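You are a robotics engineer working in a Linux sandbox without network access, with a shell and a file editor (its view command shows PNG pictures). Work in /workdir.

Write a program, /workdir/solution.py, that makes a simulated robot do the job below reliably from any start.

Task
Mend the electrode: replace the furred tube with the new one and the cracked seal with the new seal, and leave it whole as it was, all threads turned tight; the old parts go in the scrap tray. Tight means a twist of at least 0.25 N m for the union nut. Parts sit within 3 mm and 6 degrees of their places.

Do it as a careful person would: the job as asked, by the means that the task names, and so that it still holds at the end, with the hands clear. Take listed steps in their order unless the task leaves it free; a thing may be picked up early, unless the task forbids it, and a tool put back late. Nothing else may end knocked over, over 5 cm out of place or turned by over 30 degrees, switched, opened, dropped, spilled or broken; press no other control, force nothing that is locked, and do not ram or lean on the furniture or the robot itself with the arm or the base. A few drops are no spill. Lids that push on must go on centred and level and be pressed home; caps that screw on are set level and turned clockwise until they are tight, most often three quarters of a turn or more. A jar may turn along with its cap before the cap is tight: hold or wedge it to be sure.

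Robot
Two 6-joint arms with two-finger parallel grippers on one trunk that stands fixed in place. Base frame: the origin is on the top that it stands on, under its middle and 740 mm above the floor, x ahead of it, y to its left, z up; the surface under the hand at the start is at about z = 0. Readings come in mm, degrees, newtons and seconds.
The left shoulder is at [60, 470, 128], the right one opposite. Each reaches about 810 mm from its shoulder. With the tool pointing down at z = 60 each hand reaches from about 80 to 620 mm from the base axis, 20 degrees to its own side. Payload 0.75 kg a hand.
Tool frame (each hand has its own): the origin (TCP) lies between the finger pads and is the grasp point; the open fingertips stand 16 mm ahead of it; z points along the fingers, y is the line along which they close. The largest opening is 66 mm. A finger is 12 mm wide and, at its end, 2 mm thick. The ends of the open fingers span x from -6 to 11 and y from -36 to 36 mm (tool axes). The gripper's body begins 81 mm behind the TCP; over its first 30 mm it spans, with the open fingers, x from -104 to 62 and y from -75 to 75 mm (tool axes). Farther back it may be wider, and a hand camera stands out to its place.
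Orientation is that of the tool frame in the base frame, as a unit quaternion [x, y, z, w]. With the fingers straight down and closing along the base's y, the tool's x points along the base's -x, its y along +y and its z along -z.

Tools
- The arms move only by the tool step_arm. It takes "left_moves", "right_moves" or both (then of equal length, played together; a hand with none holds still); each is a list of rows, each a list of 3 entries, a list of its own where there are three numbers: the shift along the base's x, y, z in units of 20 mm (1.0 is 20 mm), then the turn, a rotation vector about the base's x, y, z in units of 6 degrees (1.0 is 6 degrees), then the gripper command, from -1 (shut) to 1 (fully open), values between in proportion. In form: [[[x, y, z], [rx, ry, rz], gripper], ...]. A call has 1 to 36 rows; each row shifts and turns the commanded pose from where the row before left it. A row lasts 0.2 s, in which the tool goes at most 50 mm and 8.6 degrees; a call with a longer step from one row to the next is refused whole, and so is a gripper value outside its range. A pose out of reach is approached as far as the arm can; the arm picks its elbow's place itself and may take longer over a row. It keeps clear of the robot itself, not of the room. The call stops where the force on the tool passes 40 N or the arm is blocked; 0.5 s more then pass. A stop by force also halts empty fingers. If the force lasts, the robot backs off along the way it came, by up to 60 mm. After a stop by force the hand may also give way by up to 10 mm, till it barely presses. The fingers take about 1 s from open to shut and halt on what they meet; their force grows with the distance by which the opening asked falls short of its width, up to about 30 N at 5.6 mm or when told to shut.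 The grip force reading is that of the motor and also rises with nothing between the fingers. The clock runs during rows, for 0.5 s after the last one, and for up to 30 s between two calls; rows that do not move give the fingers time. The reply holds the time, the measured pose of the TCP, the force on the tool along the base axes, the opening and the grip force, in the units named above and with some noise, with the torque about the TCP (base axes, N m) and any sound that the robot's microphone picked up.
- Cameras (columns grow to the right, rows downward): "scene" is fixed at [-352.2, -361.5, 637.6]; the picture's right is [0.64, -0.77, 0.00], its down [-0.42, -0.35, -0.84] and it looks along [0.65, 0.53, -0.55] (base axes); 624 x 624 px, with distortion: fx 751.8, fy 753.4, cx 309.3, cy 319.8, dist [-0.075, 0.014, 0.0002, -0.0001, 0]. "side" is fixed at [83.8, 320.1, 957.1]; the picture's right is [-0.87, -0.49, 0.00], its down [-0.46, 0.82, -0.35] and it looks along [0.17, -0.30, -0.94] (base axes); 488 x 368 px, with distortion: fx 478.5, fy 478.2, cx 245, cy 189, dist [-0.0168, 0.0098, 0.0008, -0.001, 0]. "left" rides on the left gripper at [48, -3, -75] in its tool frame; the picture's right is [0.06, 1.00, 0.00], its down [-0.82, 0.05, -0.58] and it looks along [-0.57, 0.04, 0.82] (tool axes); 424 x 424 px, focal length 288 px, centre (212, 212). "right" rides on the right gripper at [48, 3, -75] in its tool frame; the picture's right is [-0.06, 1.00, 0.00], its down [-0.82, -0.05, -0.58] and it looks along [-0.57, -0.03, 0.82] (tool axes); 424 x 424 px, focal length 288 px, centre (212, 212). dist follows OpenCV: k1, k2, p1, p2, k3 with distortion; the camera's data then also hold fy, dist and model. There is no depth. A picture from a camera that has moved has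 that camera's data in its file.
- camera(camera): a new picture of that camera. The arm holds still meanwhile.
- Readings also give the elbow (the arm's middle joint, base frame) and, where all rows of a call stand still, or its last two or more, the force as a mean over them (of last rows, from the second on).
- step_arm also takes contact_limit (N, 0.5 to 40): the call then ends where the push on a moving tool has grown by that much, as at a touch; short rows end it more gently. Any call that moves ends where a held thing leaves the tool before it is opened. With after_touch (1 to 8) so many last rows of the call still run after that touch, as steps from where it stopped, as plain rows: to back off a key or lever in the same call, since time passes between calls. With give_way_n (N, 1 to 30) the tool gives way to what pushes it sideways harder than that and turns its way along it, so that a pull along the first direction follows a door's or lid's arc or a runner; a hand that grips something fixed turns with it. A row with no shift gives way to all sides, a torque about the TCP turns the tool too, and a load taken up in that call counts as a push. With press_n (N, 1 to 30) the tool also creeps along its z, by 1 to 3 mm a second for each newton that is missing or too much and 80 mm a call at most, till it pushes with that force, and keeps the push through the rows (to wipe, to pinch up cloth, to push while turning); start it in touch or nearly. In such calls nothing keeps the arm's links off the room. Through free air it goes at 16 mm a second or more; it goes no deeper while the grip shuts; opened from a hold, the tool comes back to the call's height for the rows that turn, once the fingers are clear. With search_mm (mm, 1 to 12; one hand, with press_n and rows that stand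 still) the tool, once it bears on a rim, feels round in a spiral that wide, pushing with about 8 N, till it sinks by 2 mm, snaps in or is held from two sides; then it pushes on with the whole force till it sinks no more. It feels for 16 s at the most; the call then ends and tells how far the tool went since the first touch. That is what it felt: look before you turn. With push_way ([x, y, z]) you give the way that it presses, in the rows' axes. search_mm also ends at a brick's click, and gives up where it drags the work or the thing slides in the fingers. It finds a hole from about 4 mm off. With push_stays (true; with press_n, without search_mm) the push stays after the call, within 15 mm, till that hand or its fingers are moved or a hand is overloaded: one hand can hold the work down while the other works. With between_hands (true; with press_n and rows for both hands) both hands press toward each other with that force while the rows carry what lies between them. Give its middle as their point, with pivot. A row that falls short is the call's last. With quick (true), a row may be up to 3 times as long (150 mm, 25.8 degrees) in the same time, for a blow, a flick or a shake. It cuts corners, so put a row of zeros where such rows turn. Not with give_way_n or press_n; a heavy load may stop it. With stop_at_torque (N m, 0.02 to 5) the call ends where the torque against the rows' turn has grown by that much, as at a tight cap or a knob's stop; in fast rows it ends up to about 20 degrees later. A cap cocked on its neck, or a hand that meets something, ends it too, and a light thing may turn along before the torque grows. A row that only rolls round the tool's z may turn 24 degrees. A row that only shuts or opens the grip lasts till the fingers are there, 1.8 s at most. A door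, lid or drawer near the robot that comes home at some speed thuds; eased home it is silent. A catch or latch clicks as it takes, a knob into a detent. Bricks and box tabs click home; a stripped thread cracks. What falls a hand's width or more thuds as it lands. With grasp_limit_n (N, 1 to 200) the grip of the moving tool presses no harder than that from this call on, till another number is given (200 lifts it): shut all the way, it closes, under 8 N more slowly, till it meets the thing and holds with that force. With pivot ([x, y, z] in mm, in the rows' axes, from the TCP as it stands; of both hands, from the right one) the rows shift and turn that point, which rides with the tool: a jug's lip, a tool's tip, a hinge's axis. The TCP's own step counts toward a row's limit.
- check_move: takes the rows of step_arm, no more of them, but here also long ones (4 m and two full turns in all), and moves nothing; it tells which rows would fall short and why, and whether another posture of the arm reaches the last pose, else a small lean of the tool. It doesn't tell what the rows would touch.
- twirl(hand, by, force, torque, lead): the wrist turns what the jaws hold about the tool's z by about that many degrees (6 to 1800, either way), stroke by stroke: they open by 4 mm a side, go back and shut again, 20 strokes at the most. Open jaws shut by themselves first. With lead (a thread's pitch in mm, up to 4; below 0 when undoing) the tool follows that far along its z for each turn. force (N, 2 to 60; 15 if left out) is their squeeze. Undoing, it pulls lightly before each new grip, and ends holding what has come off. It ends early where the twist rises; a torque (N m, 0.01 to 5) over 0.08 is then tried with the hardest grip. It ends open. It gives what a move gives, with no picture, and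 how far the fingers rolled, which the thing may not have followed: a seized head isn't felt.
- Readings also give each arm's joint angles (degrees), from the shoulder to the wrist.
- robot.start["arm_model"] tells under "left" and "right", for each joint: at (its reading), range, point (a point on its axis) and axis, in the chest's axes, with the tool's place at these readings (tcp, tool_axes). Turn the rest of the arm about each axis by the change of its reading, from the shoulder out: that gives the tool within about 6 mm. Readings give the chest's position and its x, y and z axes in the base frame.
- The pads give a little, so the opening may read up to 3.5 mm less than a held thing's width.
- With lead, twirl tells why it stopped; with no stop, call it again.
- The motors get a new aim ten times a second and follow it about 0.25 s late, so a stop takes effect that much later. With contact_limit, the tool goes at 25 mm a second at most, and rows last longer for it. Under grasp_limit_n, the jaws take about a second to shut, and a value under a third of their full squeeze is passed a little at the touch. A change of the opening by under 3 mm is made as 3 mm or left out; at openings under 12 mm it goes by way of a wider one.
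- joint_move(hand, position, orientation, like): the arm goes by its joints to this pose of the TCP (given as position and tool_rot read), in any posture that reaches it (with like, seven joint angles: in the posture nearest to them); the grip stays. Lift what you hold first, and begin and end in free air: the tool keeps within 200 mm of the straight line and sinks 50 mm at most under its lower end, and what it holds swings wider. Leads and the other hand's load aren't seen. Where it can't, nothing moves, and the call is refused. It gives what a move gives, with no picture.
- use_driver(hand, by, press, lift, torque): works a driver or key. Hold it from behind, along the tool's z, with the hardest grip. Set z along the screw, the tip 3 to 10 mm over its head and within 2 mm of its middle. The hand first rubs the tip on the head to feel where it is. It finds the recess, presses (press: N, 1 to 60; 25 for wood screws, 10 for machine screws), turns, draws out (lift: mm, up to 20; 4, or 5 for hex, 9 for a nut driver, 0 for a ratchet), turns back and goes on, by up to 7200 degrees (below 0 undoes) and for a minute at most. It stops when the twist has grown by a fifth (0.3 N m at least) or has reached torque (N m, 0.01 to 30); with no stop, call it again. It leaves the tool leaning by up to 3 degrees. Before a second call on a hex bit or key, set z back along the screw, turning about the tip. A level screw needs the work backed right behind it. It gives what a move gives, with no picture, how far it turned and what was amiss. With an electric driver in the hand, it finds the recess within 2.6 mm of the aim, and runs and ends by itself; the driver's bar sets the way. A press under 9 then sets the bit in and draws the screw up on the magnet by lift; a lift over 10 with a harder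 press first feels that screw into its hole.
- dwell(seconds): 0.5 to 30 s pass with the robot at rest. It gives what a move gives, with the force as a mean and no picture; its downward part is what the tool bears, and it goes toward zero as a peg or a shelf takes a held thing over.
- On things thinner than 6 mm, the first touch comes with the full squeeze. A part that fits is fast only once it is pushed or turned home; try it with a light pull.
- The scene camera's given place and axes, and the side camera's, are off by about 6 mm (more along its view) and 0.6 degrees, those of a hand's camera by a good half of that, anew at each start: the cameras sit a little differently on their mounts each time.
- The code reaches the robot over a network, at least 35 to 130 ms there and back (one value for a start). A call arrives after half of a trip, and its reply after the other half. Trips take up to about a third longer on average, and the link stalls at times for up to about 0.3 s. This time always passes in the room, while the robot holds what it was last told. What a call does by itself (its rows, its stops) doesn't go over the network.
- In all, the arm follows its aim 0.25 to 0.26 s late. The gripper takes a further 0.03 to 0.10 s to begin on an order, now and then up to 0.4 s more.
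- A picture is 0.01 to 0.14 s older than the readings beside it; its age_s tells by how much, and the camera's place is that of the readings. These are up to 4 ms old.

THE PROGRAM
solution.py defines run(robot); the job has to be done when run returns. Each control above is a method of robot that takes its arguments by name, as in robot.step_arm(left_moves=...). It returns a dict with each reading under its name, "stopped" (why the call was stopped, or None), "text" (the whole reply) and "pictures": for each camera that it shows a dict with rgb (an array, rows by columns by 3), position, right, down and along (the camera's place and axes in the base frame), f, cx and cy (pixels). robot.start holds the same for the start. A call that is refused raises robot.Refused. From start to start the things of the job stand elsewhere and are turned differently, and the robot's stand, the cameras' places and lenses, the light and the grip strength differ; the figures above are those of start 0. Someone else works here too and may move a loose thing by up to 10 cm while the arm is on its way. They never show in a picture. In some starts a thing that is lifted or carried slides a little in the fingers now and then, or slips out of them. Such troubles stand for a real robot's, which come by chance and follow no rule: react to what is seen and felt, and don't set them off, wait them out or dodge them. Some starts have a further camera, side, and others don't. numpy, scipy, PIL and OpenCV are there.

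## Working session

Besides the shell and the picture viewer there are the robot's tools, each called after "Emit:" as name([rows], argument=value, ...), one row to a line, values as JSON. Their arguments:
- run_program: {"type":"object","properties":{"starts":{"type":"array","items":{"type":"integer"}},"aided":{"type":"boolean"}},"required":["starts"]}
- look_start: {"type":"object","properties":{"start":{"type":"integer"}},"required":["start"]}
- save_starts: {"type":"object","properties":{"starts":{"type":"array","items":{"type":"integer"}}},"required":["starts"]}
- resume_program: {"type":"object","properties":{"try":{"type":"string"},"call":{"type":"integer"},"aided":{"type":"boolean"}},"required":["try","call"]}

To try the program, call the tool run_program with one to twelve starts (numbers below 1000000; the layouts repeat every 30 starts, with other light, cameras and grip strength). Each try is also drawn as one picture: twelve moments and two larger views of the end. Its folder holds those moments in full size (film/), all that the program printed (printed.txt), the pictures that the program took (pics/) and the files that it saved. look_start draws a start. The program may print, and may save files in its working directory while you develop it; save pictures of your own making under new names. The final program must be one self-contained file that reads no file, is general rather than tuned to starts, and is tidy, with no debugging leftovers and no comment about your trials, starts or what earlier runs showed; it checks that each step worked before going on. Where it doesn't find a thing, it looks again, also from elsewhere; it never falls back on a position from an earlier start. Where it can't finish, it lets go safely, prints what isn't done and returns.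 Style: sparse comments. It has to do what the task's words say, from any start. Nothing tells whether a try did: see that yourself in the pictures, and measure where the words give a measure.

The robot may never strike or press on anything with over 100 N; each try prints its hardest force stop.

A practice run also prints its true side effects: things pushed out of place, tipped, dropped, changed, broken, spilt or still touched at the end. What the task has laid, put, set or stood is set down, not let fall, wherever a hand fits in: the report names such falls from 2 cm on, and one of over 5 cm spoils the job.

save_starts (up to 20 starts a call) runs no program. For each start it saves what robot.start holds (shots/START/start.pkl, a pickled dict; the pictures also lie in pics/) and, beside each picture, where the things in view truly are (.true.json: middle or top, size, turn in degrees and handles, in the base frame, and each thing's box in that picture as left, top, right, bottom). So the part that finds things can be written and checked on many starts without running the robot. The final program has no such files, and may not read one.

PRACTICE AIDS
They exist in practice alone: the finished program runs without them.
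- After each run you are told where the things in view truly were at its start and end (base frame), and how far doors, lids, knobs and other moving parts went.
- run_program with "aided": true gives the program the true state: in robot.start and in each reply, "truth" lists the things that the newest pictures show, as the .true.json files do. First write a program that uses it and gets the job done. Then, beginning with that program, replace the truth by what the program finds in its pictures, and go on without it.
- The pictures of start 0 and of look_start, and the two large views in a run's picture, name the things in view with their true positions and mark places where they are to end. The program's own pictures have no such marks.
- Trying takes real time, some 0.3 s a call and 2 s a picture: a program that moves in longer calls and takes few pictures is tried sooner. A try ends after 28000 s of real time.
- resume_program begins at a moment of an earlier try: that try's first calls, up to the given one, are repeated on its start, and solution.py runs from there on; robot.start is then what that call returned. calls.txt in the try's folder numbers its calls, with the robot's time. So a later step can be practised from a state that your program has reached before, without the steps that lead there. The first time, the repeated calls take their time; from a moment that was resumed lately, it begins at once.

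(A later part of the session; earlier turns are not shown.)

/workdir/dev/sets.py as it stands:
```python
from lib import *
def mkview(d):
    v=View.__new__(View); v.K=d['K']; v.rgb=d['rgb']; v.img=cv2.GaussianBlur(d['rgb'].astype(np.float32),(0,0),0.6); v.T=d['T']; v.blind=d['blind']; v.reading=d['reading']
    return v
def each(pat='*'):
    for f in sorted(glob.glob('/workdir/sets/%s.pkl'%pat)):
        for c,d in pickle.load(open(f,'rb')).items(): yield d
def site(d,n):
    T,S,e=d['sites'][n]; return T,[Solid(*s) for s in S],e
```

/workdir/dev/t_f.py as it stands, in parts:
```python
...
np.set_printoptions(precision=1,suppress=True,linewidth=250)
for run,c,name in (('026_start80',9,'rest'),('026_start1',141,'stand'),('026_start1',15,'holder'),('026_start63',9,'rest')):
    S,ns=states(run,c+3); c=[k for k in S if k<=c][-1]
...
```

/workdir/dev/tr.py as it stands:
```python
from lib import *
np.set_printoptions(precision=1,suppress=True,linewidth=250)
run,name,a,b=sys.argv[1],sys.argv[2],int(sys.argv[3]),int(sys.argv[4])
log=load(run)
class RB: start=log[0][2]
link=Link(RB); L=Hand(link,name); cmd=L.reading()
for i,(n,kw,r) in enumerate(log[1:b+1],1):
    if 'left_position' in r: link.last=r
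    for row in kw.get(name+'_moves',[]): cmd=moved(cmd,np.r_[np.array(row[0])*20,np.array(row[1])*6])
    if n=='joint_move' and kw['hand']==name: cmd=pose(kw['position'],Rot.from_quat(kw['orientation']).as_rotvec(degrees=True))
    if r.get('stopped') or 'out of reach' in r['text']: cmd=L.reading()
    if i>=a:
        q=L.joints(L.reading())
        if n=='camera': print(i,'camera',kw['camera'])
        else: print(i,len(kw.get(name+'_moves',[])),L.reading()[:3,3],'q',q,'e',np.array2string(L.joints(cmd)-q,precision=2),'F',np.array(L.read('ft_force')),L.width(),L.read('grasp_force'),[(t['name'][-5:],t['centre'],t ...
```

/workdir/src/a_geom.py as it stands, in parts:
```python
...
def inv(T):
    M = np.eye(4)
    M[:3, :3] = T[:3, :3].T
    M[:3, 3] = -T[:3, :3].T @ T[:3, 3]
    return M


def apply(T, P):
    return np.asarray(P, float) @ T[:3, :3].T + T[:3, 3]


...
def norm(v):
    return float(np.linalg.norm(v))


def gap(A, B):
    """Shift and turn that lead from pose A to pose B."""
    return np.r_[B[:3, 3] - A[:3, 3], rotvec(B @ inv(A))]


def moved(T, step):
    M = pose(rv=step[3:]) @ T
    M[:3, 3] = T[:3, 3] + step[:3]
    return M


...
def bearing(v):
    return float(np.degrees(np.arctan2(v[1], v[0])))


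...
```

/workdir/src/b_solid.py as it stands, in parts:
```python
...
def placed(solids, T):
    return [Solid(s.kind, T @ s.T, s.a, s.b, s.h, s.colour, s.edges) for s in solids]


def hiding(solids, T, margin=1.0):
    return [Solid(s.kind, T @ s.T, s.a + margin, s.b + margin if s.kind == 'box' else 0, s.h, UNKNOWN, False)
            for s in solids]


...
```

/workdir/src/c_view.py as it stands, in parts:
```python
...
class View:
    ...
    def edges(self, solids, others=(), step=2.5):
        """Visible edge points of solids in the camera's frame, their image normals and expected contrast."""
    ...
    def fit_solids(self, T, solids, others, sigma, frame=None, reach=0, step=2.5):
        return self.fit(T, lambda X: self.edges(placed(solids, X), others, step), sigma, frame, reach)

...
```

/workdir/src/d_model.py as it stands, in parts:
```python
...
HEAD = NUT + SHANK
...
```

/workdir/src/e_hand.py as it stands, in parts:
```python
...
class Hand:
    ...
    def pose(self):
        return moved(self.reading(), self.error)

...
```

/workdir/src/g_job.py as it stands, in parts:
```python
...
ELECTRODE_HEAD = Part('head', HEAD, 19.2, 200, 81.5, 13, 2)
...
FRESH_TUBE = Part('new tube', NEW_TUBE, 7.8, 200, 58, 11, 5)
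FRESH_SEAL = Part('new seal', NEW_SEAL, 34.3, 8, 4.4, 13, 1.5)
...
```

```bash
cd /workdir/dev && cat > t_gl.py <<'E'
from sets import *
np.set_printoptions(precision=1,suppress=True,linewidth=200)
parts={p.name:p for p in (ELECTRODE_HEAD,FRESH_TUBE,FRESH_SEAL)}
for d in itertools.chain(each('027_start8[03]'),each('027_start64')):
    if d['held']!='head': continue
    T,S,e=site(d,'holder'); v=mkview(d)
    if norm((v.T[:3,3]-T[:3,3])[:2])>120: continue
    C=inv(d['mount']); pad=pose(ELECTRODE_HEAD.pad); fits=[]
    for slide,swing in itertools.product((0,3,-3,6,-6),(0,5,-5,10,-10)):
        G=pad@pose(rv=(0,swing,0))@inv(pad)@d['G']@pose((0,0,-slide))
        fits.append(v.fit_solids(C@G,HEAD,[],(3,1,3,1.5,5,0.5),frame=C@pad,step=1.2))
        if fits[-1][1]>0.88: break
    best=max(fits,key=lambda f:f[1])
    others=hiding(HEAD,best[0],1)
    s=''
    for sig,reach in ((6,0),(2.5,0),(6,24)):
        X,share,count=v.fit_solids(inv(v.T)@T,S,others,[sig]*3+[0.12]*3,reach=reach)
        err=gap(v.reading,T@inv(X)@inv(d['mount']))
        foot=(inv(X)@best[0])[:3,3]@T[:3,:3].T
        s+='| %.2f %3d %s foot %s '%(share,count,err[:3],foot)
    print(d['run'][-2:],d['call'],int(v.K[0,0]),d['error'][:3],s,[t['centre'] for n,t in d['truth'].items() if 'shank' in n])
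E
python t_gl.py
```

```text
80 239 288 [-12.8  -8.3  -4.8] | 0.63  31 [-12.8  -8.  -12.2] foot [ -1.5   4.  132.7] | 0.54  26 [-13.   -7.7  -8.4] foot [ -1.7   4.3 136.5] | 0.62  31 [-12.7  -7.5 -12.8] foot [ -1.5   4.5 132.2]  [[160.0, 153.0, 184.0]]
80 241 288 [-12.7  -8.1 -12.3] | 0.76  42 [-12.3  -8.4 -14.4] foot [  0.7   1.5 127.6] | 0.78  43 [-12.3  -8.4 -13.4] foot [  0.7   1.5 128.6] | 0.74  41 [-12.3  -8.5 -14.4] foot [  0.7   1.5 127.7]  [[161.0, 150.0, 181.0]]
80 245 288 [-12.3  -8.4 -14.4] | 0.81  46 [-13.1  -8.3 -14.4] foot [ -0.4  -0.6 129.9] | 0.79  45 [-13.1  -8.3 -14.4] foot [ -0.4  -0.6 129.8] | 0.81  46 [-13.1  -8.3 -14.4] foot [ -0.4  -0.6 129.9]  [[161.0, 149.0, 183.0]]
80 253 288 [-12.8  -8.3  -4.8] | 0.79  36 [-13.  -13.3 -13.2] foot [ -1.3   2.7 132.1] | 0.50  23 [-13.2 -12.3  -8. ] foot [ -1.6   3.6 137.2] | 0.57  31 [-10.3  11.7 -13.4] foot [  1.3  27.7 131.9]  [[161.0, 156.0, 184.0]]
80 255 288 [-13.  -13.2 -13.2] | 0.77  38 [-12.1 -13.2 -15.5] foot [  2.4   2.7 126.4] | 0.76  39 [-12.1 -12.9 -14.7] foot [  2.3   3.  127.2] | 0.66  32 [-11.7  -8.6 -15. ] foot [  2.8   7.3 126.9]  [[163.0, 158.0, 180.0]]
80 265 288 [-12.  -13.3 -15.3] | 0.89  34 [-12.5 -13.7 -15.5] foot [  0.1  -0.1 130.4] | 0.84  33 [-12.4 -13.4 -15.1] foot [  0.1   0.2 130.8] | 0.89  34 [-12.5 -13.7 -15.5] foot [  0.1  -0.1 130.4]  [[161.0, 155.0, 185.0]]
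80 275 288 [-12.5 -13.7 -15.5] | 0.65  57 [-13.7 -12.1 -12.3] foot [ 0.6 -5.2 93. ] | 0.64  56 [-13.7 -12.5 -13.1] foot [ 0.7 -5.6 92.3] | 0.66  59 [-13.7 -12.  -12.3] foot [ 0.7 -5.1 93.1]  [[162.0, 152.0, 144.0]]
80 278 288 [-13.7 -12.2 -12.4] | 0.73  55 [-11.6 -11.4 -10.2] foot [ 2.2 -0.  92.9] | 0.74  56 [-11.6 -11.5 -10.6] foot [ 2.2 -0.1 92.5] | 0.74  58 [-11.4  -8.9 -10. ] foot [ 2.4  2.4 93.1]  [[162.0, 153.0, 144.0]]
80 280 288 [-11.6 -11.4 -10.2] | 0.75  55 [-11.9 -11.8 -11.3] foot [ 0.4 -0.4 89.6] | 0.75  55 [-11.9 -11.6 -11. ] foot [ 0.4 -0.3 89.9] | 0.86  64 [-11.6  -8.5 -10.7] foot [ 0.7  2.8 90.2]  [[161.0, 153.0, 141.0]]
80 283 288 [-11.6  -8.5 -10.7] | 0.76  55 [-12.3  -8.5 -10.2] foot [-0.2  0.1 90.2] | 0.80  58 [-12.3  -8.5 -10.3] foot [-0.2  0.1 90.2] | 0.76  55 [-12.3  -8.5 -10.3] foot [-0.2  0.1 90.1]  [[160.0, 151.0, 141.0]]
83 222 288 [ 3.3  3.4 -0.7] | 0.87  33 [ 0.9  3.6 -0.5] foot [ -6.6   2.9 138. ] | 0.89  33 [ 1.1  3.5 -0.7] foot [ -6.5   2.8 137.8] | 0.89  33 [ 0.9  3.7 -0.5] foot [ -6.6   2.9 138. ]  [[154.0, 50.0, 185.0]]
83 224 288 [ 1.   3.5 -0.6] | 0.79  30 [2.  2.8 1.1] foot [  0.5   4.3 129.2] | 0.79  30 [2.  3.1 0.4] foot [  0.5   4.5 128.5] | 0.79  29 [2.  3.  1.1] foot [  0.5   4.5 129.3]  [[161.0, 49.0, 175.0]]
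83 235 288 [2.  3.5 0.8] | 0.73  25 [1.6 0.1 0.4] foot [ -1.4   2.4 131. ] | 0.73  28 [1.7 1.2 0.8] foot [ -1.3   3.5 131.4] | 0.84  27 [1.8 4.1 0.7] foot [ -1.2   6.5 131.3]  [[160.0, 50.0, 177.0]]
83 241 288 [ 1.6 -3.1  0.7] | 0.71  23 [ 1.4 -2.8  1.3] foot [ -1.6   5.9 133.8] | 0.68  23 [ 1.4 -2.9  1.1] foot [ -1.6   5.8 133.6] | 0.97  29 [1.6 3.  0.9] foot [ -1.4  11.7 133.4]  [[159.0, 57.0, 178.0]]
83 246 288 [1.6 2.9 0.8] | 0.77  30 [ 1.7 -0.2  0.4] foot [ -1.    2.5 132. ] | 0.82  31 [1.8 2.9 0.6] foot [ -0.9   5.7 132.2] | 0.61  23 [ 2.3 18.3  1.2] foot [ -0.4  21.1 132.8]  [[160.0, 52.0, 178.0]]
83 253 288 [ 3.3  3.4 -0.7] | 0.90  27 [1.6 3.6 0.2] foot [ -4.2   7.1 140.1] | 0.90  27 [ 1.6  3.6 -0.3] foot [ -4.1   7.1 139.6] | 0.90  27 [1.6 3.6 0.2] foot [ -4.2   7.2 140.2]  [[156.0, 51.0, 186.0]]
83 255 288 [1.6 3.7 0. ] | 0.74  30 [1.9 3.  0.7] foot [ -1.    4.1 132.7] | 0.73  30 [1.9 3.1 0.4] foot [ -1.    4.1 132.4] | 0.75  30 [1.9 3.  0.8] foot [ -1.    4.  132.8]  [[159.0, 49.0, 178.0]]
83 264 288 [ 1.8 -2.1  0.3] | 0.79  28 [ 1.4 -0.   1. ] foot [ -1.4   7.4 132.2] | 0.70  23 [ 1.3 -0.9  0.7] foot [ -1.5   6.5 132. ] | 0.97  31 [1.5 3.1 1.3] foot [ -1.4  10.5 132.5]  [[159.0, 55.0, 177.0]]
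83 272 288 [1.5 2.9 1.2] | 0.85  31 [1.3 3.2 0.8] foot [ -0.9   5.4 132.2] | 0.86  31 [1.3 3.2 1. ] foot [ -0.9   5.4 132.4] | 0.85  31 [1.3 3.2 0.8] foot [ -0.9   5.4 132.2]  [[160.0, 50.0, 178.0]]
83 279 288 [ 3.3  3.4 -0.7] | 0.78  39 [1.7 3.6 0.3] foot [ -1.7   3.6 143.4] | 0.78  39 [ 1.8  3.5 -0. ] foot [ -1.7   3.6 143. ] | 0.76  38 [1.7 3.6 0.5] foot [ -1.7   3.6 143.5]  [[158.0, 50.0, 189.0]]
83 281 288 [1.8 3.5 0.3] | 0.87  41 [2.  3.3 1.8] foot [  0.1   4.8 127.9] | 0.87  41 [2.  3.3 1.4] foot [  0.1   4.9 127.5] | 0.87  41 [2.  3.3 1.8] foot [  0.1   4.9 127.9]  [[160.0, 50.0, 173.0]]
83 283 288 [2.  3.3 1.6] | 0.95  39 [1.8 3.  1.5] foot [ -1.2   5.5 130.4] | 0.95  39 [1.8 3.  1.5] foot [ -1.1   5.6 130.4] | 0.95  39 [1.8 3.  1.5] foot [ -1.2   5.5 130.4]  [[159.0, 50.0, 176.0]]
83 293 288 [ 3.3  3.4 -0.7] | 0.84  74 [1.7 3.6 1.3] foot [ -0.4  -3.7 141.1] | 0.86  76 [1.8 3.6 0.2] foot [ -0.4  -3.7 140.1] | 0.85  75 [1.7 3.7 1.1] foot [ -0.4  -3.6 140.9]  [[159.0, 46.0, 186.0]]
83 295 288 [1.7 3.7 1.3] | 0.84  82 [3.1 3.6 1.5] foot [  0.2   4.3 127.2] | 0.84  82 [3.1 3.6 1.4] foot [  0.2   4.3 127.1] | 0.83  81 [3.1 3.6 1.6] foot [  0.2   4.2 127.2]  [[160.0, 48.0, 173.0]]
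83 299 288 [3.1 3.6 1.6] | 0.72  79 [3.4 3.5 1.5] foot [ -0.    0.8 129.9] | 0.71  78 [3.4 3.5 1.5] foot [ -0.1   0.8 130. ] | 0.72  79 [3.4 3.5 1.5] foot [ -0.    0.8 129.9]  [[159.0, 50.0, 177.0]]
64 241 288 [ 2.9 -0.2  2.3] | 0.79  47 [1.8 1.8 3.3] foot [ -3.7   5.7 138.4] | 0.81  48 [1.9 1.7 3. ] foot [ -3.6   5.6 138.1] | 0.79  47 [1.8 1.8 3.3] foot [ -3.7   5.7 138.5]  [[207.0, 52.0, 184.0]]
64 243 288 [1.8 1.8 3.3] | 0.66  44 [2.6 0.4 3. ] foot [  0.6  -0.5 120.1] | 0.64  43 [2.6 0.4 3.2] foot [  0.6  -0.4 120.3] | 0.66  43 [2.6 0.4 3. ] foot [  0.6  -0.4 120.1]  [[211.0, 49.0, 167.0]]
64 249 288 [2.6 0.4 3. ] | 0.66  40 [2.2 0.7 2.9] foot [ -0.4   0.5 129.8] | 0.68  41 [2.3 0.8 3. ] foot [ -0.4   0.6 129.9] | 0.68  41 [2.2 0.8 2.9] foot [ -0.4   0.6 129.8]  [[210.0, 50.0, 176.0]]
64 258 288 [2.2 0.7 2.9] | 0.70  57 [ 3.3 -0.1  2.2] foot [ 1.  -1.4 90.2] | 0.72  57 [3.2 0.  2.3] foot [ 1.  -1.4 90.4] | 0.74  59 [ 3.3 -0.   2.2] foot [ 1.  -1.4 90.2]  [[211.0, 49.0, 138.0]]
64 262 288 [ 3.3 -0.1  2.2] | 0.82  51 [3.1 1.3 2.8] foot [-0.7  1.5 91.7] | 0.81  48 [3.1 0.3 2.7] foot [-0.7  0.5 91.5] | 0.72  43 [3.  6.6 2.8] foot [-0.8  6.9 91.7]  [[209.0, 51.0, 139.0]]
64 266 288 [3.1 1.3 2.8] | 0.79  55 [ 2.9 -0.3  2.2] foot [-0.7 -2.  90.2] | 0.77  55 [ 2.9 -0.3  2.3] foot [-0.7 -1.9 90.3] | 0.79  55 [ 2.9 -0.3  2.2] foot [-0.7 -2.  90.2]  [[209.0, 49.0, 137.0]]
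64 269 288 [ 2.9 -0.3  2.2] | 0.82  50 [3.1 0.1 2.3] foot [ 0.1  0.9 89.9] | 0.81  50 [ 3.1 -0.4  2. ] foot [ 0.1  0.4 89.6] | 0.81  50 [3.1 0.  2.2] foot [ 0.1  0.8 89.8]  [[210.0, 51.0, 137.0]]
```

```bash
cd /workdir/dev && cat > t_gl2.py <<'E'
from sets import *
np.set_printoptions(precision=2,suppress=True,linewidth=200)
R=[]; H={}
for d in each():
    if d['run'] not in H:
        t=[t['centre'] for n,t in d['truth'].items() if 'shank' in n]
        if t: H[d['run']]=np.array(t[0])*[1,1,0]
    if d['held']!='head': continue
    T,S,e=site(d,'holder'); v=mkview(d)
    if norm((v.T[:3,3]-T[:3,3])[:2])>120 or e is None: continue
    C=inv(d['mount']); pad=pose(ELECTRODE_HEAD.pad); fits=[]
    for slide,swing in itertools.product((0,3,-3,6,-6),(0,5,-5,10,-10)):
        G=pad@pose(rv=(0,swing,0))@inv(pad)@d['G']@pose((0,0,-slide))
        fits.append(v.fit_solids(C@G,HEAD,[],(3,1,3,1.5,5,0.5),frame=C@pad,step=1.2))
        if fits[-1][1]>0.85: break
    best=max(fits,key=lambda f:f[1])
    others=hiding(HEAD,best[0],1)
    true=np.array([t['centre'] for n,t in d['truth'].items() if 'shank' in n][0])-H[d['run']]
    h=bearing(T[:2,3]-[60,470 if d['hand']=='left' else -470]); A=pose(rv=(0,0,-h))[:3,:3]
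    V0=moved(v.reading,e)@d['mount']
    n=len(v.edges(placed(S,inv(V0)@T),others)[0])
    row=[]
    for V,sig in ((v.T,(6,6,6)),(V0,(6,6,6)),(V0,(3,1,1)),(V0,(3,0.5,0.5)),(V0,(3,0.3,0.3)),(V0,(3,0.15,0.15)),(V0,(.01,.01,.01))):
        X,share,count=v.fit_solids(inv(V)@T,S,others,list(sig)+[0.12]*3)
        row.append(A@(apply(inv(X)@best[0],(0,0,47))@T[:3,:3].T-true))
    R.append((d['run'],d['call'],n,np.array(row)))
pickle.dump(R,open('/tmp/gl2.pkl','wb'))
for lo,hi in ((0,60),(60,80),(80,105),(105,200)):
    E=np.array([r[3] for r in R if lo<=r[2]<hi and r[0]!='026_start80'])
    print(lo,hi,len(E)); 
    for k in range(E.shape[1]): print('  mean',E[:,k].mean(0),'sd',E[:,k].std(0),'max',np.abs(E[:,k]-E[:,k].mean(0)).max(0))
E
time python t_gl2.py
```

```text
0 60 28
  mean [ 0.85 -0.44 -0.73] sd [2.44 0.77 2.88] max [6.   1.67 6.79]
  mean [ 0.35 -0.3  -0.56] sd [1.85 0.69 2.36] max [4.46 1.81 4.72]
  mean [-0.05 -0.04  0.76] sd [0.88 0.43 1.57] max [1.75 0.94 3.5 ]
  mean [-0.02 -0.04  0.66] sd [0.85 0.43 1.59] max [1.59 0.93 3.55]
  mean [-0.01 -0.04  0.64] sd [0.85 0.44 1.59] max [1.54 0.95 3.52]
  mean [-0.01 -0.04  0.63] sd [0.84 0.44 1.59] max [1.54 0.94 3.5 ]
  mean [-0.05  0.25  0.62] sd [0.79 0.9  1.6 ] max [1.54 1.55 3.48]
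60 80 39
  mean [0.61 0.05 0.15] sd [2.07 0.78 1.59] max [5.56 2.21 4.52]
  mean [0.19 0.11 0.2 ] sd [1.4  0.73 1.44] max [4.25 2.14 3.7 ]
  mean [0.09 0.09 0.21] sd [0.93 0.73 0.71] max [2.99 2.19 1.61]
  mean [0.07 0.09 0.16] sd [0.84 0.73 0.78] max [2.64 2.25 1.89]
  mean [0.06 0.1  0.14] sd [0.81 0.74 0.79] max [2.41 2.28 1.98]
  mean [0.05 0.1  0.13] sd [0.8  0.75 0.8 ] max [2.27 2.32 2.03]
  mean [ 0.08 -0.11  0.14] sd [0.82 0.63 0.8 ] max [2.36 1.4  2.05]
80 105 48
  mean [ 0.07 -0.11  0.15] sd [0.96 0.86 1.32] max [3.07 2.42 4.26]
  mean [-0.01 -0.08  0.19] sd [0.85 0.82 1.21] max [2.99 2.03 3.25]
  mean [ 0.01 -0.09  0.22] sd [0.81 0.8  0.8 ] max [2.83 1.95 3.38]
  mean [-0.01 -0.08  0.2 ] sd [0.83 0.82 0.84] max [2.62 2.18 3.3 ]
  mean [-0.02 -0.08  0.2 ] sd [0.84 0.83 0.87] max [2.47 2.18 3.29]
  mean [-0.02 -0.08  0.2 ] sd [0.84 0.83 0.89] max [2.36 2.19 3.29]
  mean [-0.01 -0.05  0.2 ] sd [0.83 0.63 0.89] max [2.41 1.43 3.27]
105 200 13
  mean [-0.19 -0.31  0.62] sd [0.61 0.99 0.66] max [1.28 1.87 1.19]
  mean [-0.18 -0.32  0.53] sd [0.6  1.   0.69] max [1.26 1.9  1.27]
  mean [-0.16 -0.3   0.29] sd [0.58 1.01 0.79] max [1.22 1.94 2.3 ]
  mean [-0.17 -0.3   0.26] sd [0.55 1.01 0.83] max [1.24 1.93 2.49]
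  mean [-0.17 -0.29  0.25] sd [0.55 1.01 0.84] max [1.26 1.93 2.54]
  mean [-0.17 -0.3   0.26] sd [0.54 1.02 0.85] max [1.26 1.96 2.57]
  mean [-0.19 -0.14  0.25] sd [0.55 0.74 0.85] max [1.3  1.55 2.58]
real	1m23.900s
user	1m23.521s
sys	0m0.279s
```

```bash
cd /workdir && grep -v '^ ' runs/027_start80/notes.txt | awk '$1>=239 && $1<=276' | cut -c1-150; cd dev; python tr.py 027_start80 left 244 252 shank "new tube" | cut -c1-260; grep -h -E '^[0-9]+ lower' ../runs/027_start{64,69,85,86,88}/notes.txt | awk '$5+0>100' | cut -c1-100
```

```text
239 held 1 0.83 [-0.5, -0.53, 0.37, 0.27, -0.36, -0.01]
239 sight holder g 0.65 33.88 [-12.7, -8.06, -12.3, 5.52, -4.81, -5.17] [-1.42, 3.76, 132.58] shank[160, 153, 184] t1
241 held 1 0.8 [0.47, 0.21, -0.54, -0.28, 0.54, 0.01]
241 sight holder g 0.76 42.58 [-12.28, -8.44, -14.41, 5.52, -4.81, -5.18] [0.73, 1.61, 127.81] shank[161, 150, 181] t1
245 held 1 0.85 [-0.51, -0.22, 0.48, 0.29, -0.58, -0.01]
245 sight holder g 0.81 46.3 [-13.14, -8.32, -14.41, 5.52, -4.79, -5.19] [-0.38, -0.74, 130.04] shank[161, 149, 183] t1
246 lower [3.06, 0.24, 122.52] 0.11 [4.5, -8.8, 0.4] shank[164, 150, 175] t1
247 lower [0.5, -1.73, 118.81] 0.56 [3.9, -9.5, 6.1] shank[161, 148, 172] t0
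248 lower [0.44, -2.7, 118.51] 1.28 [2.8, -8.9, 12.8] shank[161, 148, 171] t1
249 lower [0.46, -2.88, 117.92] 1.62 [2.6, -7.9, 16.7] shank[160, 149, 171] t2
249 RETRY the head does not go over the tube tube[158, 149, 82] t4 seal[161, 149, 85] t0 shank[160, 149, 171] t2 guard[160, 148, 180] t2 nut[159, 148,
253 held 1 0.77 [2.15, -1.79, -0.86, 1.13, 1.89, -0.03]
253 sight holder g 0.8 36.19 [-12.98, -13.19, -13.17, 5.51, -4.8, -5.17] [-1.28, 2.88, 132.32] shank[161, 156, 184] t3
255 held 1 0.85 [-0.15, -0.06, 0.29, 0.09, -0.15, -0.0]
255 sight holder g 0.77 36.87 [-12.04, -13.28, -15.32, 5.52, -4.81, -5.17] [2.28, 2.7, 126.4] shank[163, 158, 180] t1
265 held 1 0.87 [-0.06, -0.07, -0.03, 0.11, -0.09, -0.0]
265 sight holder g 0.89 34.57 [-12.46, -13.69, -15.47, 5.52, -4.81, -5.18] [0.09, -0.1, 130.47] shank[161, 155, 185] t1
266 lower [-0.57, 0.72, 124.38] 0.26 [1.7, -1.0, 1.4] shank[161, 155, 179] t0
267 lower [-0.38, 0.94, 118.28] 0.27 [1.0, -1.0, 1.8] shank[161, 155, 173] t0
268 lower [0.26, -3.46, 117.17] 0.6 [1.4, -2.7, 11.1] shank[161, 152, 172] t1
269 lower [-0.81, -2.01, 116.99] 1.34 [0.5, -9.2, 11.0] shank[160, 153, 171] t3
270 lower [0.47, -2.04, 115.79] 1.5 [-0.1, -4.1, 19.6] shank[161, 152, 171] t5
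271 lower [0.22, 0.0, 115.18] 1.1 [0.3, -2.0, 15.6] shank[162, 152, 170] t7
272 lower [0.28, 4.36, 101.48] 0.4 [-0.4, -2.1, 1.5] shank[162, 155, 157] t5
273 lower [0.87, 0.71, 89.39] 0.68 [-0.5, -2.0, 0.4] shank[162, 152, 144] t4
275 held 1 0.82 [-7.25, -0.18, 1.12, 0.22, -4.9, -0.01]
275 sight holder g 0.65 58.21 [-13.69, -12.16, -12.37, 5.52, -4.81, -5.18] [0.62, -5.14, 92.76] shank[162, 152, 144] t4
244 1 [144.1 137.4 240.2] q [ 71.7 -13.2 103.6   7.4  74.3  -2.2] e [ 0.43 -0.9  -0.47 -0.18 -0.6   0.02] F [ 0.3 -2.5 -1.8] 19.2 32.4 [(' tube', [160.0, 150.0, 83.0], 0), ('shank', [161.0, 149.0, 183.0], 1)]  
245 camera left
246 2 [146.1 138.2 232.7] q [ 71.9 -13.2 105.1   6.4  72.8  -1.7] e [ 0.85 -1.77  0.05 -0.52 -0.63  0.69] F [ 4.5 -8.8  0.4] 19.2 32.0 [(' tube', [160.0, 150.0, 83.0], 0), ('shank', [164.0, 150.0, 175.0], 1)]  
247 3 [143.2 137.3 229. ] q [ 72.5 -13.6 106.3   6.2  71.2  -1.2] e [ 0.58 -1.35  0.32 -0.21 -0.56  0.05] F [ 3.9 -9.5  6.1] 19.2 32.1 [(' tube', [159.0, 148.0, 82.0], 3), ('shank', [161.0, 148.0, 172.0], 0)]  
248 2 [142.9 137.5 228.7] q [ 72.5 -14.1 106.9   6.3  70.3  -1.6] e [ 0.52 -0.55  0.55 -0.15 -0.37  0.2 ] F [ 2.8 -8.9 12.8] 19.2 32.0 [(' tube', [158.0, 148.0, 82.0], 3), ('shank', [161.0, 148.0, 171.0], 1)]  
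249 3 [142.9 137.9 228.1] q [ 72.5 -14.4 107.4   6.4  69.8  -1.7] e [ 0.51 -0.05  0.85 -0.26 -0.2   0.29] F [ 2.6 -7.9 16.7] 19.2 31.9 [(' tube', [158.0, 149.0, 82.0], 4), ('shank', [160.0, 149.0, 171.0], 2)]  
250 2 [142.8 138.2 228. ] q [ 72.5 -14.4 107.5   6.4  69.8  -1.7] e [ 0.51  0.01  0.78 -0.26 -0.18  0.29] F [ 2.6 -6.2 16.6] 19.2 32.2 [(' tube', [158.0, 149.0, 82.0], 4), ('shank', [160.0, 149.0, 171.0], 2)]  
251 2 [144.9 139.8 243.6] q [ 72.2 -14.6 104.5   6.1  73.1  -1.6] e [ 0.3  -0.79 -1.91 -0.05  0.54  0.48] F [ -2.6   3.7 -13. ] 19.2 32.0 [(' tube', [160.0, 150.0, 83.0], 0), ('shank', [163.0, 150.0, 186.0], 2)]  
252 1 [143.7 142.9 240.8] q [ 72.2 -13.9 104.    6.1  75.   -1.3] e [ 0.52  0.   -1.59  0.14  0.24  0.45] F [ -2.1  10.4 -12.8] 19.2 32.1 [(' tube', [160.0, 150.0, 83.0], 0), ('shank', [161.0, 156.0, 184.0], 3)]  
250 lower [-0.46, 1.45, 119.81] 0.68 [6.3, -16.4, -0.1] shank[210, 51, 166] t0
251 lower [-0.83, 0.47, 112.01] 0.41 [2.6, -10.3, -0.8] shank[210, 50, 158] t0
252 lower [0.26, -0.35, 107.82] 0.13 [0.8, -1.9, 0.2] shank[211, 49, 154] t0
253 lower [0.12, 0.51, 103.12] 0.28 [0.6, -2.4, -0.4] shank[211, 50, 150] t0
227 lower [0.12, -0.92, 119.48] 0.41 [7.6, -11.7, -0.1] shank[261, 98, 166] t0
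228 lower [-0.4, 0.65, 109.69] 0.67 [5.7, -11.4, -0.5] shank[260, 99, 156] t1
229 lower [0.0, -0.79, 102.07] 0.24 [5.5, -8.9, 1.1] shank[261, 99, 148] t0
257 lower [-0.86, 1.48, 122.93] 0.43 [0.6, -5.2, 0.4] shank[159, 51, 167] t1
258 lower [-1.08, 1.44, 111.16] 0.9 [-0.1, -0.8, 0.2] shank[159, 50, 156] t1
259 lower [1.06, -0.4, 102.63] 0.36 [-0.6, -2.1, 0.5] shank[162, 48, 147] t0
255 lower [0.75, -0.75, 125.34] 0.21 [4.1, -13.7, 4.9] shank[208, 102, 172] t2
256 lower [1.59, -2.84, 124.36] 1.04 [2.6, -6.6, 9.0] shank[209, 100, 171] t4
257 lower [-1.05, 2.55, 118.84] 0.21 [2.0, -3.7, 0.4] shank[207, 103, 165] t5
258 lower [-0.64, 1.57, 107.34] 1.04 [1.0, 0.4, 0.3] shank[208, 101, 154] t4
235 lower [0.89, 0.84, 113.48] 1.18 [8.6, -16.9, 0.4] shank[262, 49, 160] t2
```

```bash
cd /workdir && grep -v '^ ' runs/027_start80/notes.txt | grep -E 'first|sight|=====' | cut -c1-95 | head -40
```

```text
0 ===== survey 0.0
8 first rest 0.9 359.74 [-48.64, -71.91, 0.0]
10 first rest 0.94 329.81 [-29.2, 6.19, 0.0]
13 sight rest 7 0.82 307.02 [-11.08, -3.31, -5.6, 7.2, 0.31, -3.11]  tube[140, -12, 49] t0 seal
13 ===== undo_nut 20.4
17 first holder 0.83 210.38 [-75.81, -30.27, 0.0]
19 first holder 0.68 215.66 [-10.63, 5.09, 0.0]
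21 sight holder 2 0.94 196.1 [-10.74, -8.0, -4.96, 5.9, -5.51, -3.37]  tube[140, -12, 49] t0 se
23 sight holder 2 0.88 173.85 [-12.79, -7.49, -5.43, 5.85, -4.99, -5.11]  tube[140, -12, 49] t0
48 sight holder 2 0.81 134.62 [-15.72, -8.12, -8.78, 5.52, -3.69, -5.32]  tube[140, -12, 49] t0
48 ===== park_head 98.1
52 sight holder 2 0.86 122.47 [-12.23, -8.41, -8.22, 5.28, -4.11, -4.22]  tube[140, -12, 49] t0
55 sight holder g 0.86 120.1 [-12.66, -8.13, -8.36, 5.32, -4.12, -4.25]  tube[140, -12, 49] t0 
57 sight holder g 0.87 116.01 [-13.32, -7.96, -8.13, 5.31, -4.1, -4.24]  tube[140, -12, 49] t0 
68 sight rest 2 0.82 189.44 [-11.4, -5.25, -8.19, 6.59, 1.12, -2.83] [-6.62, -0.51, 57.38] shan
70 sight rest 2 0.8 173.44 [-11.96, -6.39, -6.89, 6.58, 1.08, -3.46] [-2.37, -1.44, 31.48] shan
74 sight rest 2 0.82 181.21 [-12.73, -6.75, -7.14, 6.61, 1.11, -3.48] [-0.61, -0.86, 31.23] sha
85 sight rest 2 0.82 202.74 [-11.11, -5.77, -7.32, 6.58, 1.11, -2.86]  tube[140, -12, 49] t0 se
85 ===== scrap_tube 138.2
88 sight holder 2 0.82 258.18 [-12.16, -7.91, -6.16, 5.46, -4.82, -4.4]  tube[140, -12, 49] t0 
90 sight holder 2 0.82 247.37 [-14.63, -7.75, -6.43, 5.71, -4.3, -5.54]  tube[140, -12, 49] t0 
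115 ===== scrap_seal 179.4
118 sight holder 2 0.8 274.51 [-12.75, -8.1, -7.07, 5.63, -4.19, -4.92]  tube[140, -12, 49] t0 
120 sight holder 2 0.78 259.38 [-15.84, -8.11, -7.05, 5.69, -3.94, -5.64]  tube[140, -12, 49] t
137 ===== fit_tube 208.4
139 first stand 0.73 126.23 [-59.94, -30.07, 0.0]
141 first stand 0.95 254.0 [-3.34, -3.47, 0.0]
144 sight stand 2 0.92 187.0 [-14.14, -11.58, -7.79, 5.01, -5.88, -6.3]  tube[140, -12, 49] t0 
146 sight stand 2 0.89 158.8 [-14.61, -11.23, -7.23, 5.21, -5.75, -7.41]  tube[140, -12, 49] t0
157 sight holder 2 0.86 234.51 [-12.21, -8.21, -5.64, 5.51, -5.3, -3.97] [5.48, -0.48, 106.1] t
159 sight holder 2 0.88 234.73 [-11.95, -7.85, -4.94, 5.64, -5.22, -4.49] [0.89, 0.97, 95.0] tu
160 sight holder 2 0.86 230.72 [-11.93, -7.9, -5.31, 5.66, -5.18, -4.56] [0.92, 0.85, 93.63] tu
162 sight holder 2 0.83 198.27 [-12.63, -7.77, -4.91, 5.75, -5.08, -5.04] [0.42, 1.27, 70.56] t
165 sight holder 2 0.85 203.21 [-12.89, -7.48, -5.03, 5.61, -5.09, -5.01] [-0.36, 0.36, 69.63] 
181 sight holder 2 0.87 273.0 [-12.47, -7.33, -4.84, 5.46, -5.26, -4.43]  tube[160, 150, 83] t0
181 ===== fit_seal 258.8
184 sight stand g 0.77 78.11 [-18.8, -11.74, -9.68, 5.21, -5.73, -7.43]  tube[160, 150, 83] t0 
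186 sight stand g 0.84 27.0 [-26.69, -10.58, -8.99, 5.21, -5.75, -7.43]  tube[160, 150, 83] t0 
203 sight holder 2 0.75 162.73 [-13.33, -7.54, -8.79, 5.75, -4.06, -4.64] [0.32, 1.96, 144.12] 
205 sight holder 2 0.75 158.17 [-13.86, -7.76, -7.45, 5.58, -4.33, -4.94] [0.41, -0.42, 134.16]
```

```bash
cd /workdir && for d in runs/027_*; do echo $d; grep -v '^ ' $d/notes.txt | awk '/===== fit_tube/{f=1} /===== return_head/{f=0} f' | grep -E 'sight stand|took new seal|rests' | cut -c1-88 ; done; for d in runs/027_*; do grep -h -E '^[0-9]+ sight [a-z]+ g' $d/notes.txt | awk '{print $3}' ; done | sort | uniq -c
```

```text
runs/027_start64
157 sight stand 2 0.96 195.0 [3.31, -4.11, -2.37, -0.4, -0.9, 0.78]  tube[190, -112, 49]
159 sight stand 2 0.92 180.82 [2.42, -4.18, -2.08, -0.39, -0.95, 0.88]  tube[190, -112, 
199 sight stand 2 0.94 165.0 [3.69, -4.77, -1.71, -0.29, -0.85, 0.73]  tube[210, 50, 83]
199 rests [0.64, -49.91, 14.0] 0.76
201 sight stand 2 0.94 161.47 [2.6, -4.57, -1.34, -0.36, -1.25, 0.96]  tube[210, 50, 83]
204 took new seal 34.3 5.6 [-0.88, 0.32, 0.35, -0.11, -0.04, -0.02] tube[210, 50, 83] t0
runs/027_start69
132 sight stand 2 0.83 188.73 [1.0, -1.12, -0.64, 0.16, 0.81, 0.72]  tube[240, -62, 49] 
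134 sight stand 2 0.82 158.69 [1.25, -1.3, -0.74, 0.21, 0.82, 0.66]  tube[240, -62, 49] 
180 sight stand g 0.88 113.86 [1.58, -1.06, -0.32, 0.21, 0.84, 0.69]  tube[260, 99, 83] 
180 rests [-0.42, -49.87, 14.25] 1.39
182 sight stand g 0.93 33.4 [1.45, -0.93, -0.08, 0.2, 0.81, 0.67]  tube[260, 99, 83] t0 
187 took new seal 34.4 7.0 [-0.9, 0.78, -0.19, -0.49, 0.34, 0.71] tube[260, 99, 83] t0 s
runs/027_start79
151 sight stand 2 1.0 194.12 [0.2, -0.18, -1.66, 0.2, 0.24, 0.65]  tube[190, -62, 49] t0
153 sight stand 2 0.96 189.1 [0.69, 0.17, -2.03, 0.36, 0.2, 0.82]  tube[190, -62, 49] t0
190 sight stand 2 0.96 134.36 [1.5, -0.57, -1.81, 0.48, 0.56, 0.78]  tube[211, 100, 83] 
190 rests [8.56, -48.83, 14.0] 0.72
192 sight stand g 0.8 44.0 [2.51, 0.62, -1.55, 0.47, 0.53, 0.81]  tube[211, 100, 83] t0 
196 took new seal 33.9 4.5 [-0.9, 0.48, -0.2, -0.12, 0.12, 0.09] tube[211, 100, 83] t0 s
runs/027_start80
144 sight stand 2 0.92 187.0 [-14.14, -11.58, -7.79, 5.01, -5.88, -6.3]  tube[140, -12, 
146 sight stand 2 0.89 158.8 [-14.61, -11.23, -7.23, 5.21, -5.75, -7.41]  tube[140, -12,
184 sight stand g 0.77 78.11 [-18.8, -11.74, -9.68, 5.21, -5.73, -7.43]  tube[160, 150, 
184 rests [-7.53, -49.08, 14.0] 0.91
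186 sight stand g 0.84 27.0 [-26.69, -10.58, -8.99, 5.21, -5.75, -7.43]  tube[160, 150, 
199 took new seal 34.2 6.3 [-0.54, -0.43, 0.95, -0.41, -0.24, 0.84] tube[160, 150, 83] t
runs/027_start81
139 sight stand 2 0.97 197.02 [-3.34, 11.03, 0.33, 3.19, 1.15, -6.06]  tube[190, -112, 4
141 sight stand 2 0.96 166.99 [-1.97, 10.86, 0.44, 3.09, 1.1, -6.2]  tube[190, -112, 49]
180 sight stand 2 0.96 141.82 [-3.58, 10.73, 0.67, 3.22, 0.96, -6.18]  tube[211, 50, 83]
180 rests [4.71, -49.38, 14.0] 0.73
182 sight stand 2 0.97 179.0 [-1.76, 10.2, 0.77, 2.97, 0.26, -6.71]  tube[211, 50, 83] t
187 took new seal 34.1 6.7 [0.23, -2.14, -1.05, 0.52, -0.17, 0.68] tube[211, 50, 83] t0 
runs/027_start83
142 sight stand 2 0.92 165.93 [-1.89, -6.02, -0.18, 1.08, 1.87, -5.51]  tube[140, -112, 
144 sight stand 2 0.88 154.22 [-1.37, -5.64, -0.16, 1.0, 1.83, -5.57]  tube[140, -112, 4
179 sight stand g 0.92 126.56 [-2.09, -6.05, 0.6, 1.0, 1.83, -5.58]  tube[160, 50, 83] t
179 rests [-0.94, -49.92, 14.25] 1.04
181 sight stand 2 0.96 178.0 [-1.86, -5.85, 0.18, 0.77, 1.63, -5.77]  tube[160, 50, 83] 
184 took new seal 34.3 6.5 [-0.89, -1.28, 0.28, -0.01, 0.2, 0.22] tube[160, 50, 83] t0 s
runs/027_start84
150 sight stand 2 0.92 159.79 [-10.49, -2.1, -0.46, 1.51, 0.58, 1.96]  tube[140, -162, 4
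152 sight stand 2 0.93 165.83 [-10.44, -2.06, -0.33, 1.48, 0.51, 1.79]  tube[140, -162, 
191 sight stand g 0.87 119.72 [-10.22, -1.96, -0.22, 1.49, 0.51, 1.78]  tube[160, 0, 83]
191 rests [1.12, -49.65, 14.5] 2.34
193 sight stand 2 0.81 156.0 [-9.13, -1.51, -0.36, 1.53, -0.07, 1.74]  tube[160, 0, 83] 
196 took new seal 34.0 5.3 [-0.44, -2.24, -2.0, -0.38, 0.12, 0.1] tube[160, 0, 83] t0 se
201 took new seal 34.0 5.5 [-0.66, -0.94, -1.0, -0.36, 0.28, 0.36] tube[160, 0, 83] t0 s
runs/027_start85
140 sight stand 2 0.94 168.0 [3.1, -2.66, -1.27, 0.5, 1.33, -3.85]  tube[140, -112, 49] 
142 sight stand 2 0.92 165.15 [3.91, -2.76, -0.76, 0.49, 1.18, -4.13]  tube[140, -112, 4
187 sight stand g 0.99 134.0 [1.68, -2.72, -0.83, 0.49, 1.19, -4.08]  tube[160, 50, 83] 
187 rests [-2.36, -49.75, 14.25] 1.65
189 sight stand 2 0.96 178.93 [1.96, -2.78, -0.27, 0.36, 0.97, -4.31]  tube[160, 50, 83]
193 took new seal 34.2 7.7 [-0.46, -3.93, -2.59, 0.05, 0.03, 0.24] tube[160, 50, 83] t0 
199 took new seal 34.2 6.5 [0.85, -0.62, -0.0, 0.53, 0.01, 0.24] tube[160, 50, 83] t0 se
runs/027_start86
139 sight stand 2 0.83 161.51 [-0.35, -0.79, 2.33, -0.28, 2.65, 1.65]  tube[190, -62, 49
141 sight stand 2 0.75 136.32 [-0.53, -0.32, 2.33, -0.65, 2.55, 1.78]  tube[190, -62, 49
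191 sight stand g 0.82 78.44 [0.12, 0.19, 2.92, -0.65, 2.57, 1.77]  tube[210, 100, 83] t
191 rests [-0.27, -51.27, 14.75] 3.97
193 sight stand g 1.0 24.0 [0.12, 0.19, 2.92, -0.65, 2.55, 1.78]  tube[210, 100, 83] t0 
197 took new seal 34.4 5.8 [-0.15, 0.65, -2.07, -0.78, -0.19, 0.64] tube[210, 100, 83] t
201 took new seal 34.4 5.3 [-0.91, 0.07, -0.17, -0.7, 0.12, 0.89] tube[210, 100, 83] t0 
runs/027_start87
146 sight stand 2 0.99 193.51 [-0.97, 4.55, -1.27, 2.04, 2.79, 1.04]  tube[190, -62, 49]
148 sight stand 2 0.95 184.09 [-0.14, 4.48, -1.64, 2.04, 2.63, 1.22]  tube[190, -62, 49]
193 sight stand g 0.99 130.0 [0.61, -16.2, -4.63, -2.07, 0.83, -0.22]  tube[210, 100, 83
193 rests [1.72, -49.99, 14.0] 1.13
195 sight stand 2 0.61 83.27 [3.56, -19.28, -1.75, -1.64, -2.38, -1.12]  tube[210, 100, 
200 took new seal 34.5 5.8 [0.93, -0.12, 0.4, 0.68, -0.38, 1.63] tube[210, 100, 83] t0 s
runs/027_start88
142 sight stand 2 0.94 163.0 [-2.76, 19.02, 2.62, 4.07, 2.34, -1.3]  tube[240, -112, 49]
144 sight stand 2 0.92 151.38 [-2.26, 19.26, 2.76, 4.01, 2.03, -1.71]  tube[240, -112, 4
177 sight stand 2 0.89 150.0 [-1.24, 19.07, 2.56, 3.98, 1.51, -1.79]  tube[260, 50, 83] 
177 rests [2.6, -49.95, 14.0] 0.96
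179 sight stand 2 0.93 139.0 [-2.91, 18.77, -0.58, 4.57, 0.78, -1.58]  tube[260, 50, 83]
183 took new seal 34.0 7.1 [0.88, -2.34, -1.24, 0.05, -0.18, 0.18] tube[260, 50, 83] t0 
runs/027_start89
     85 holder
      3 rest
     11 stand
```

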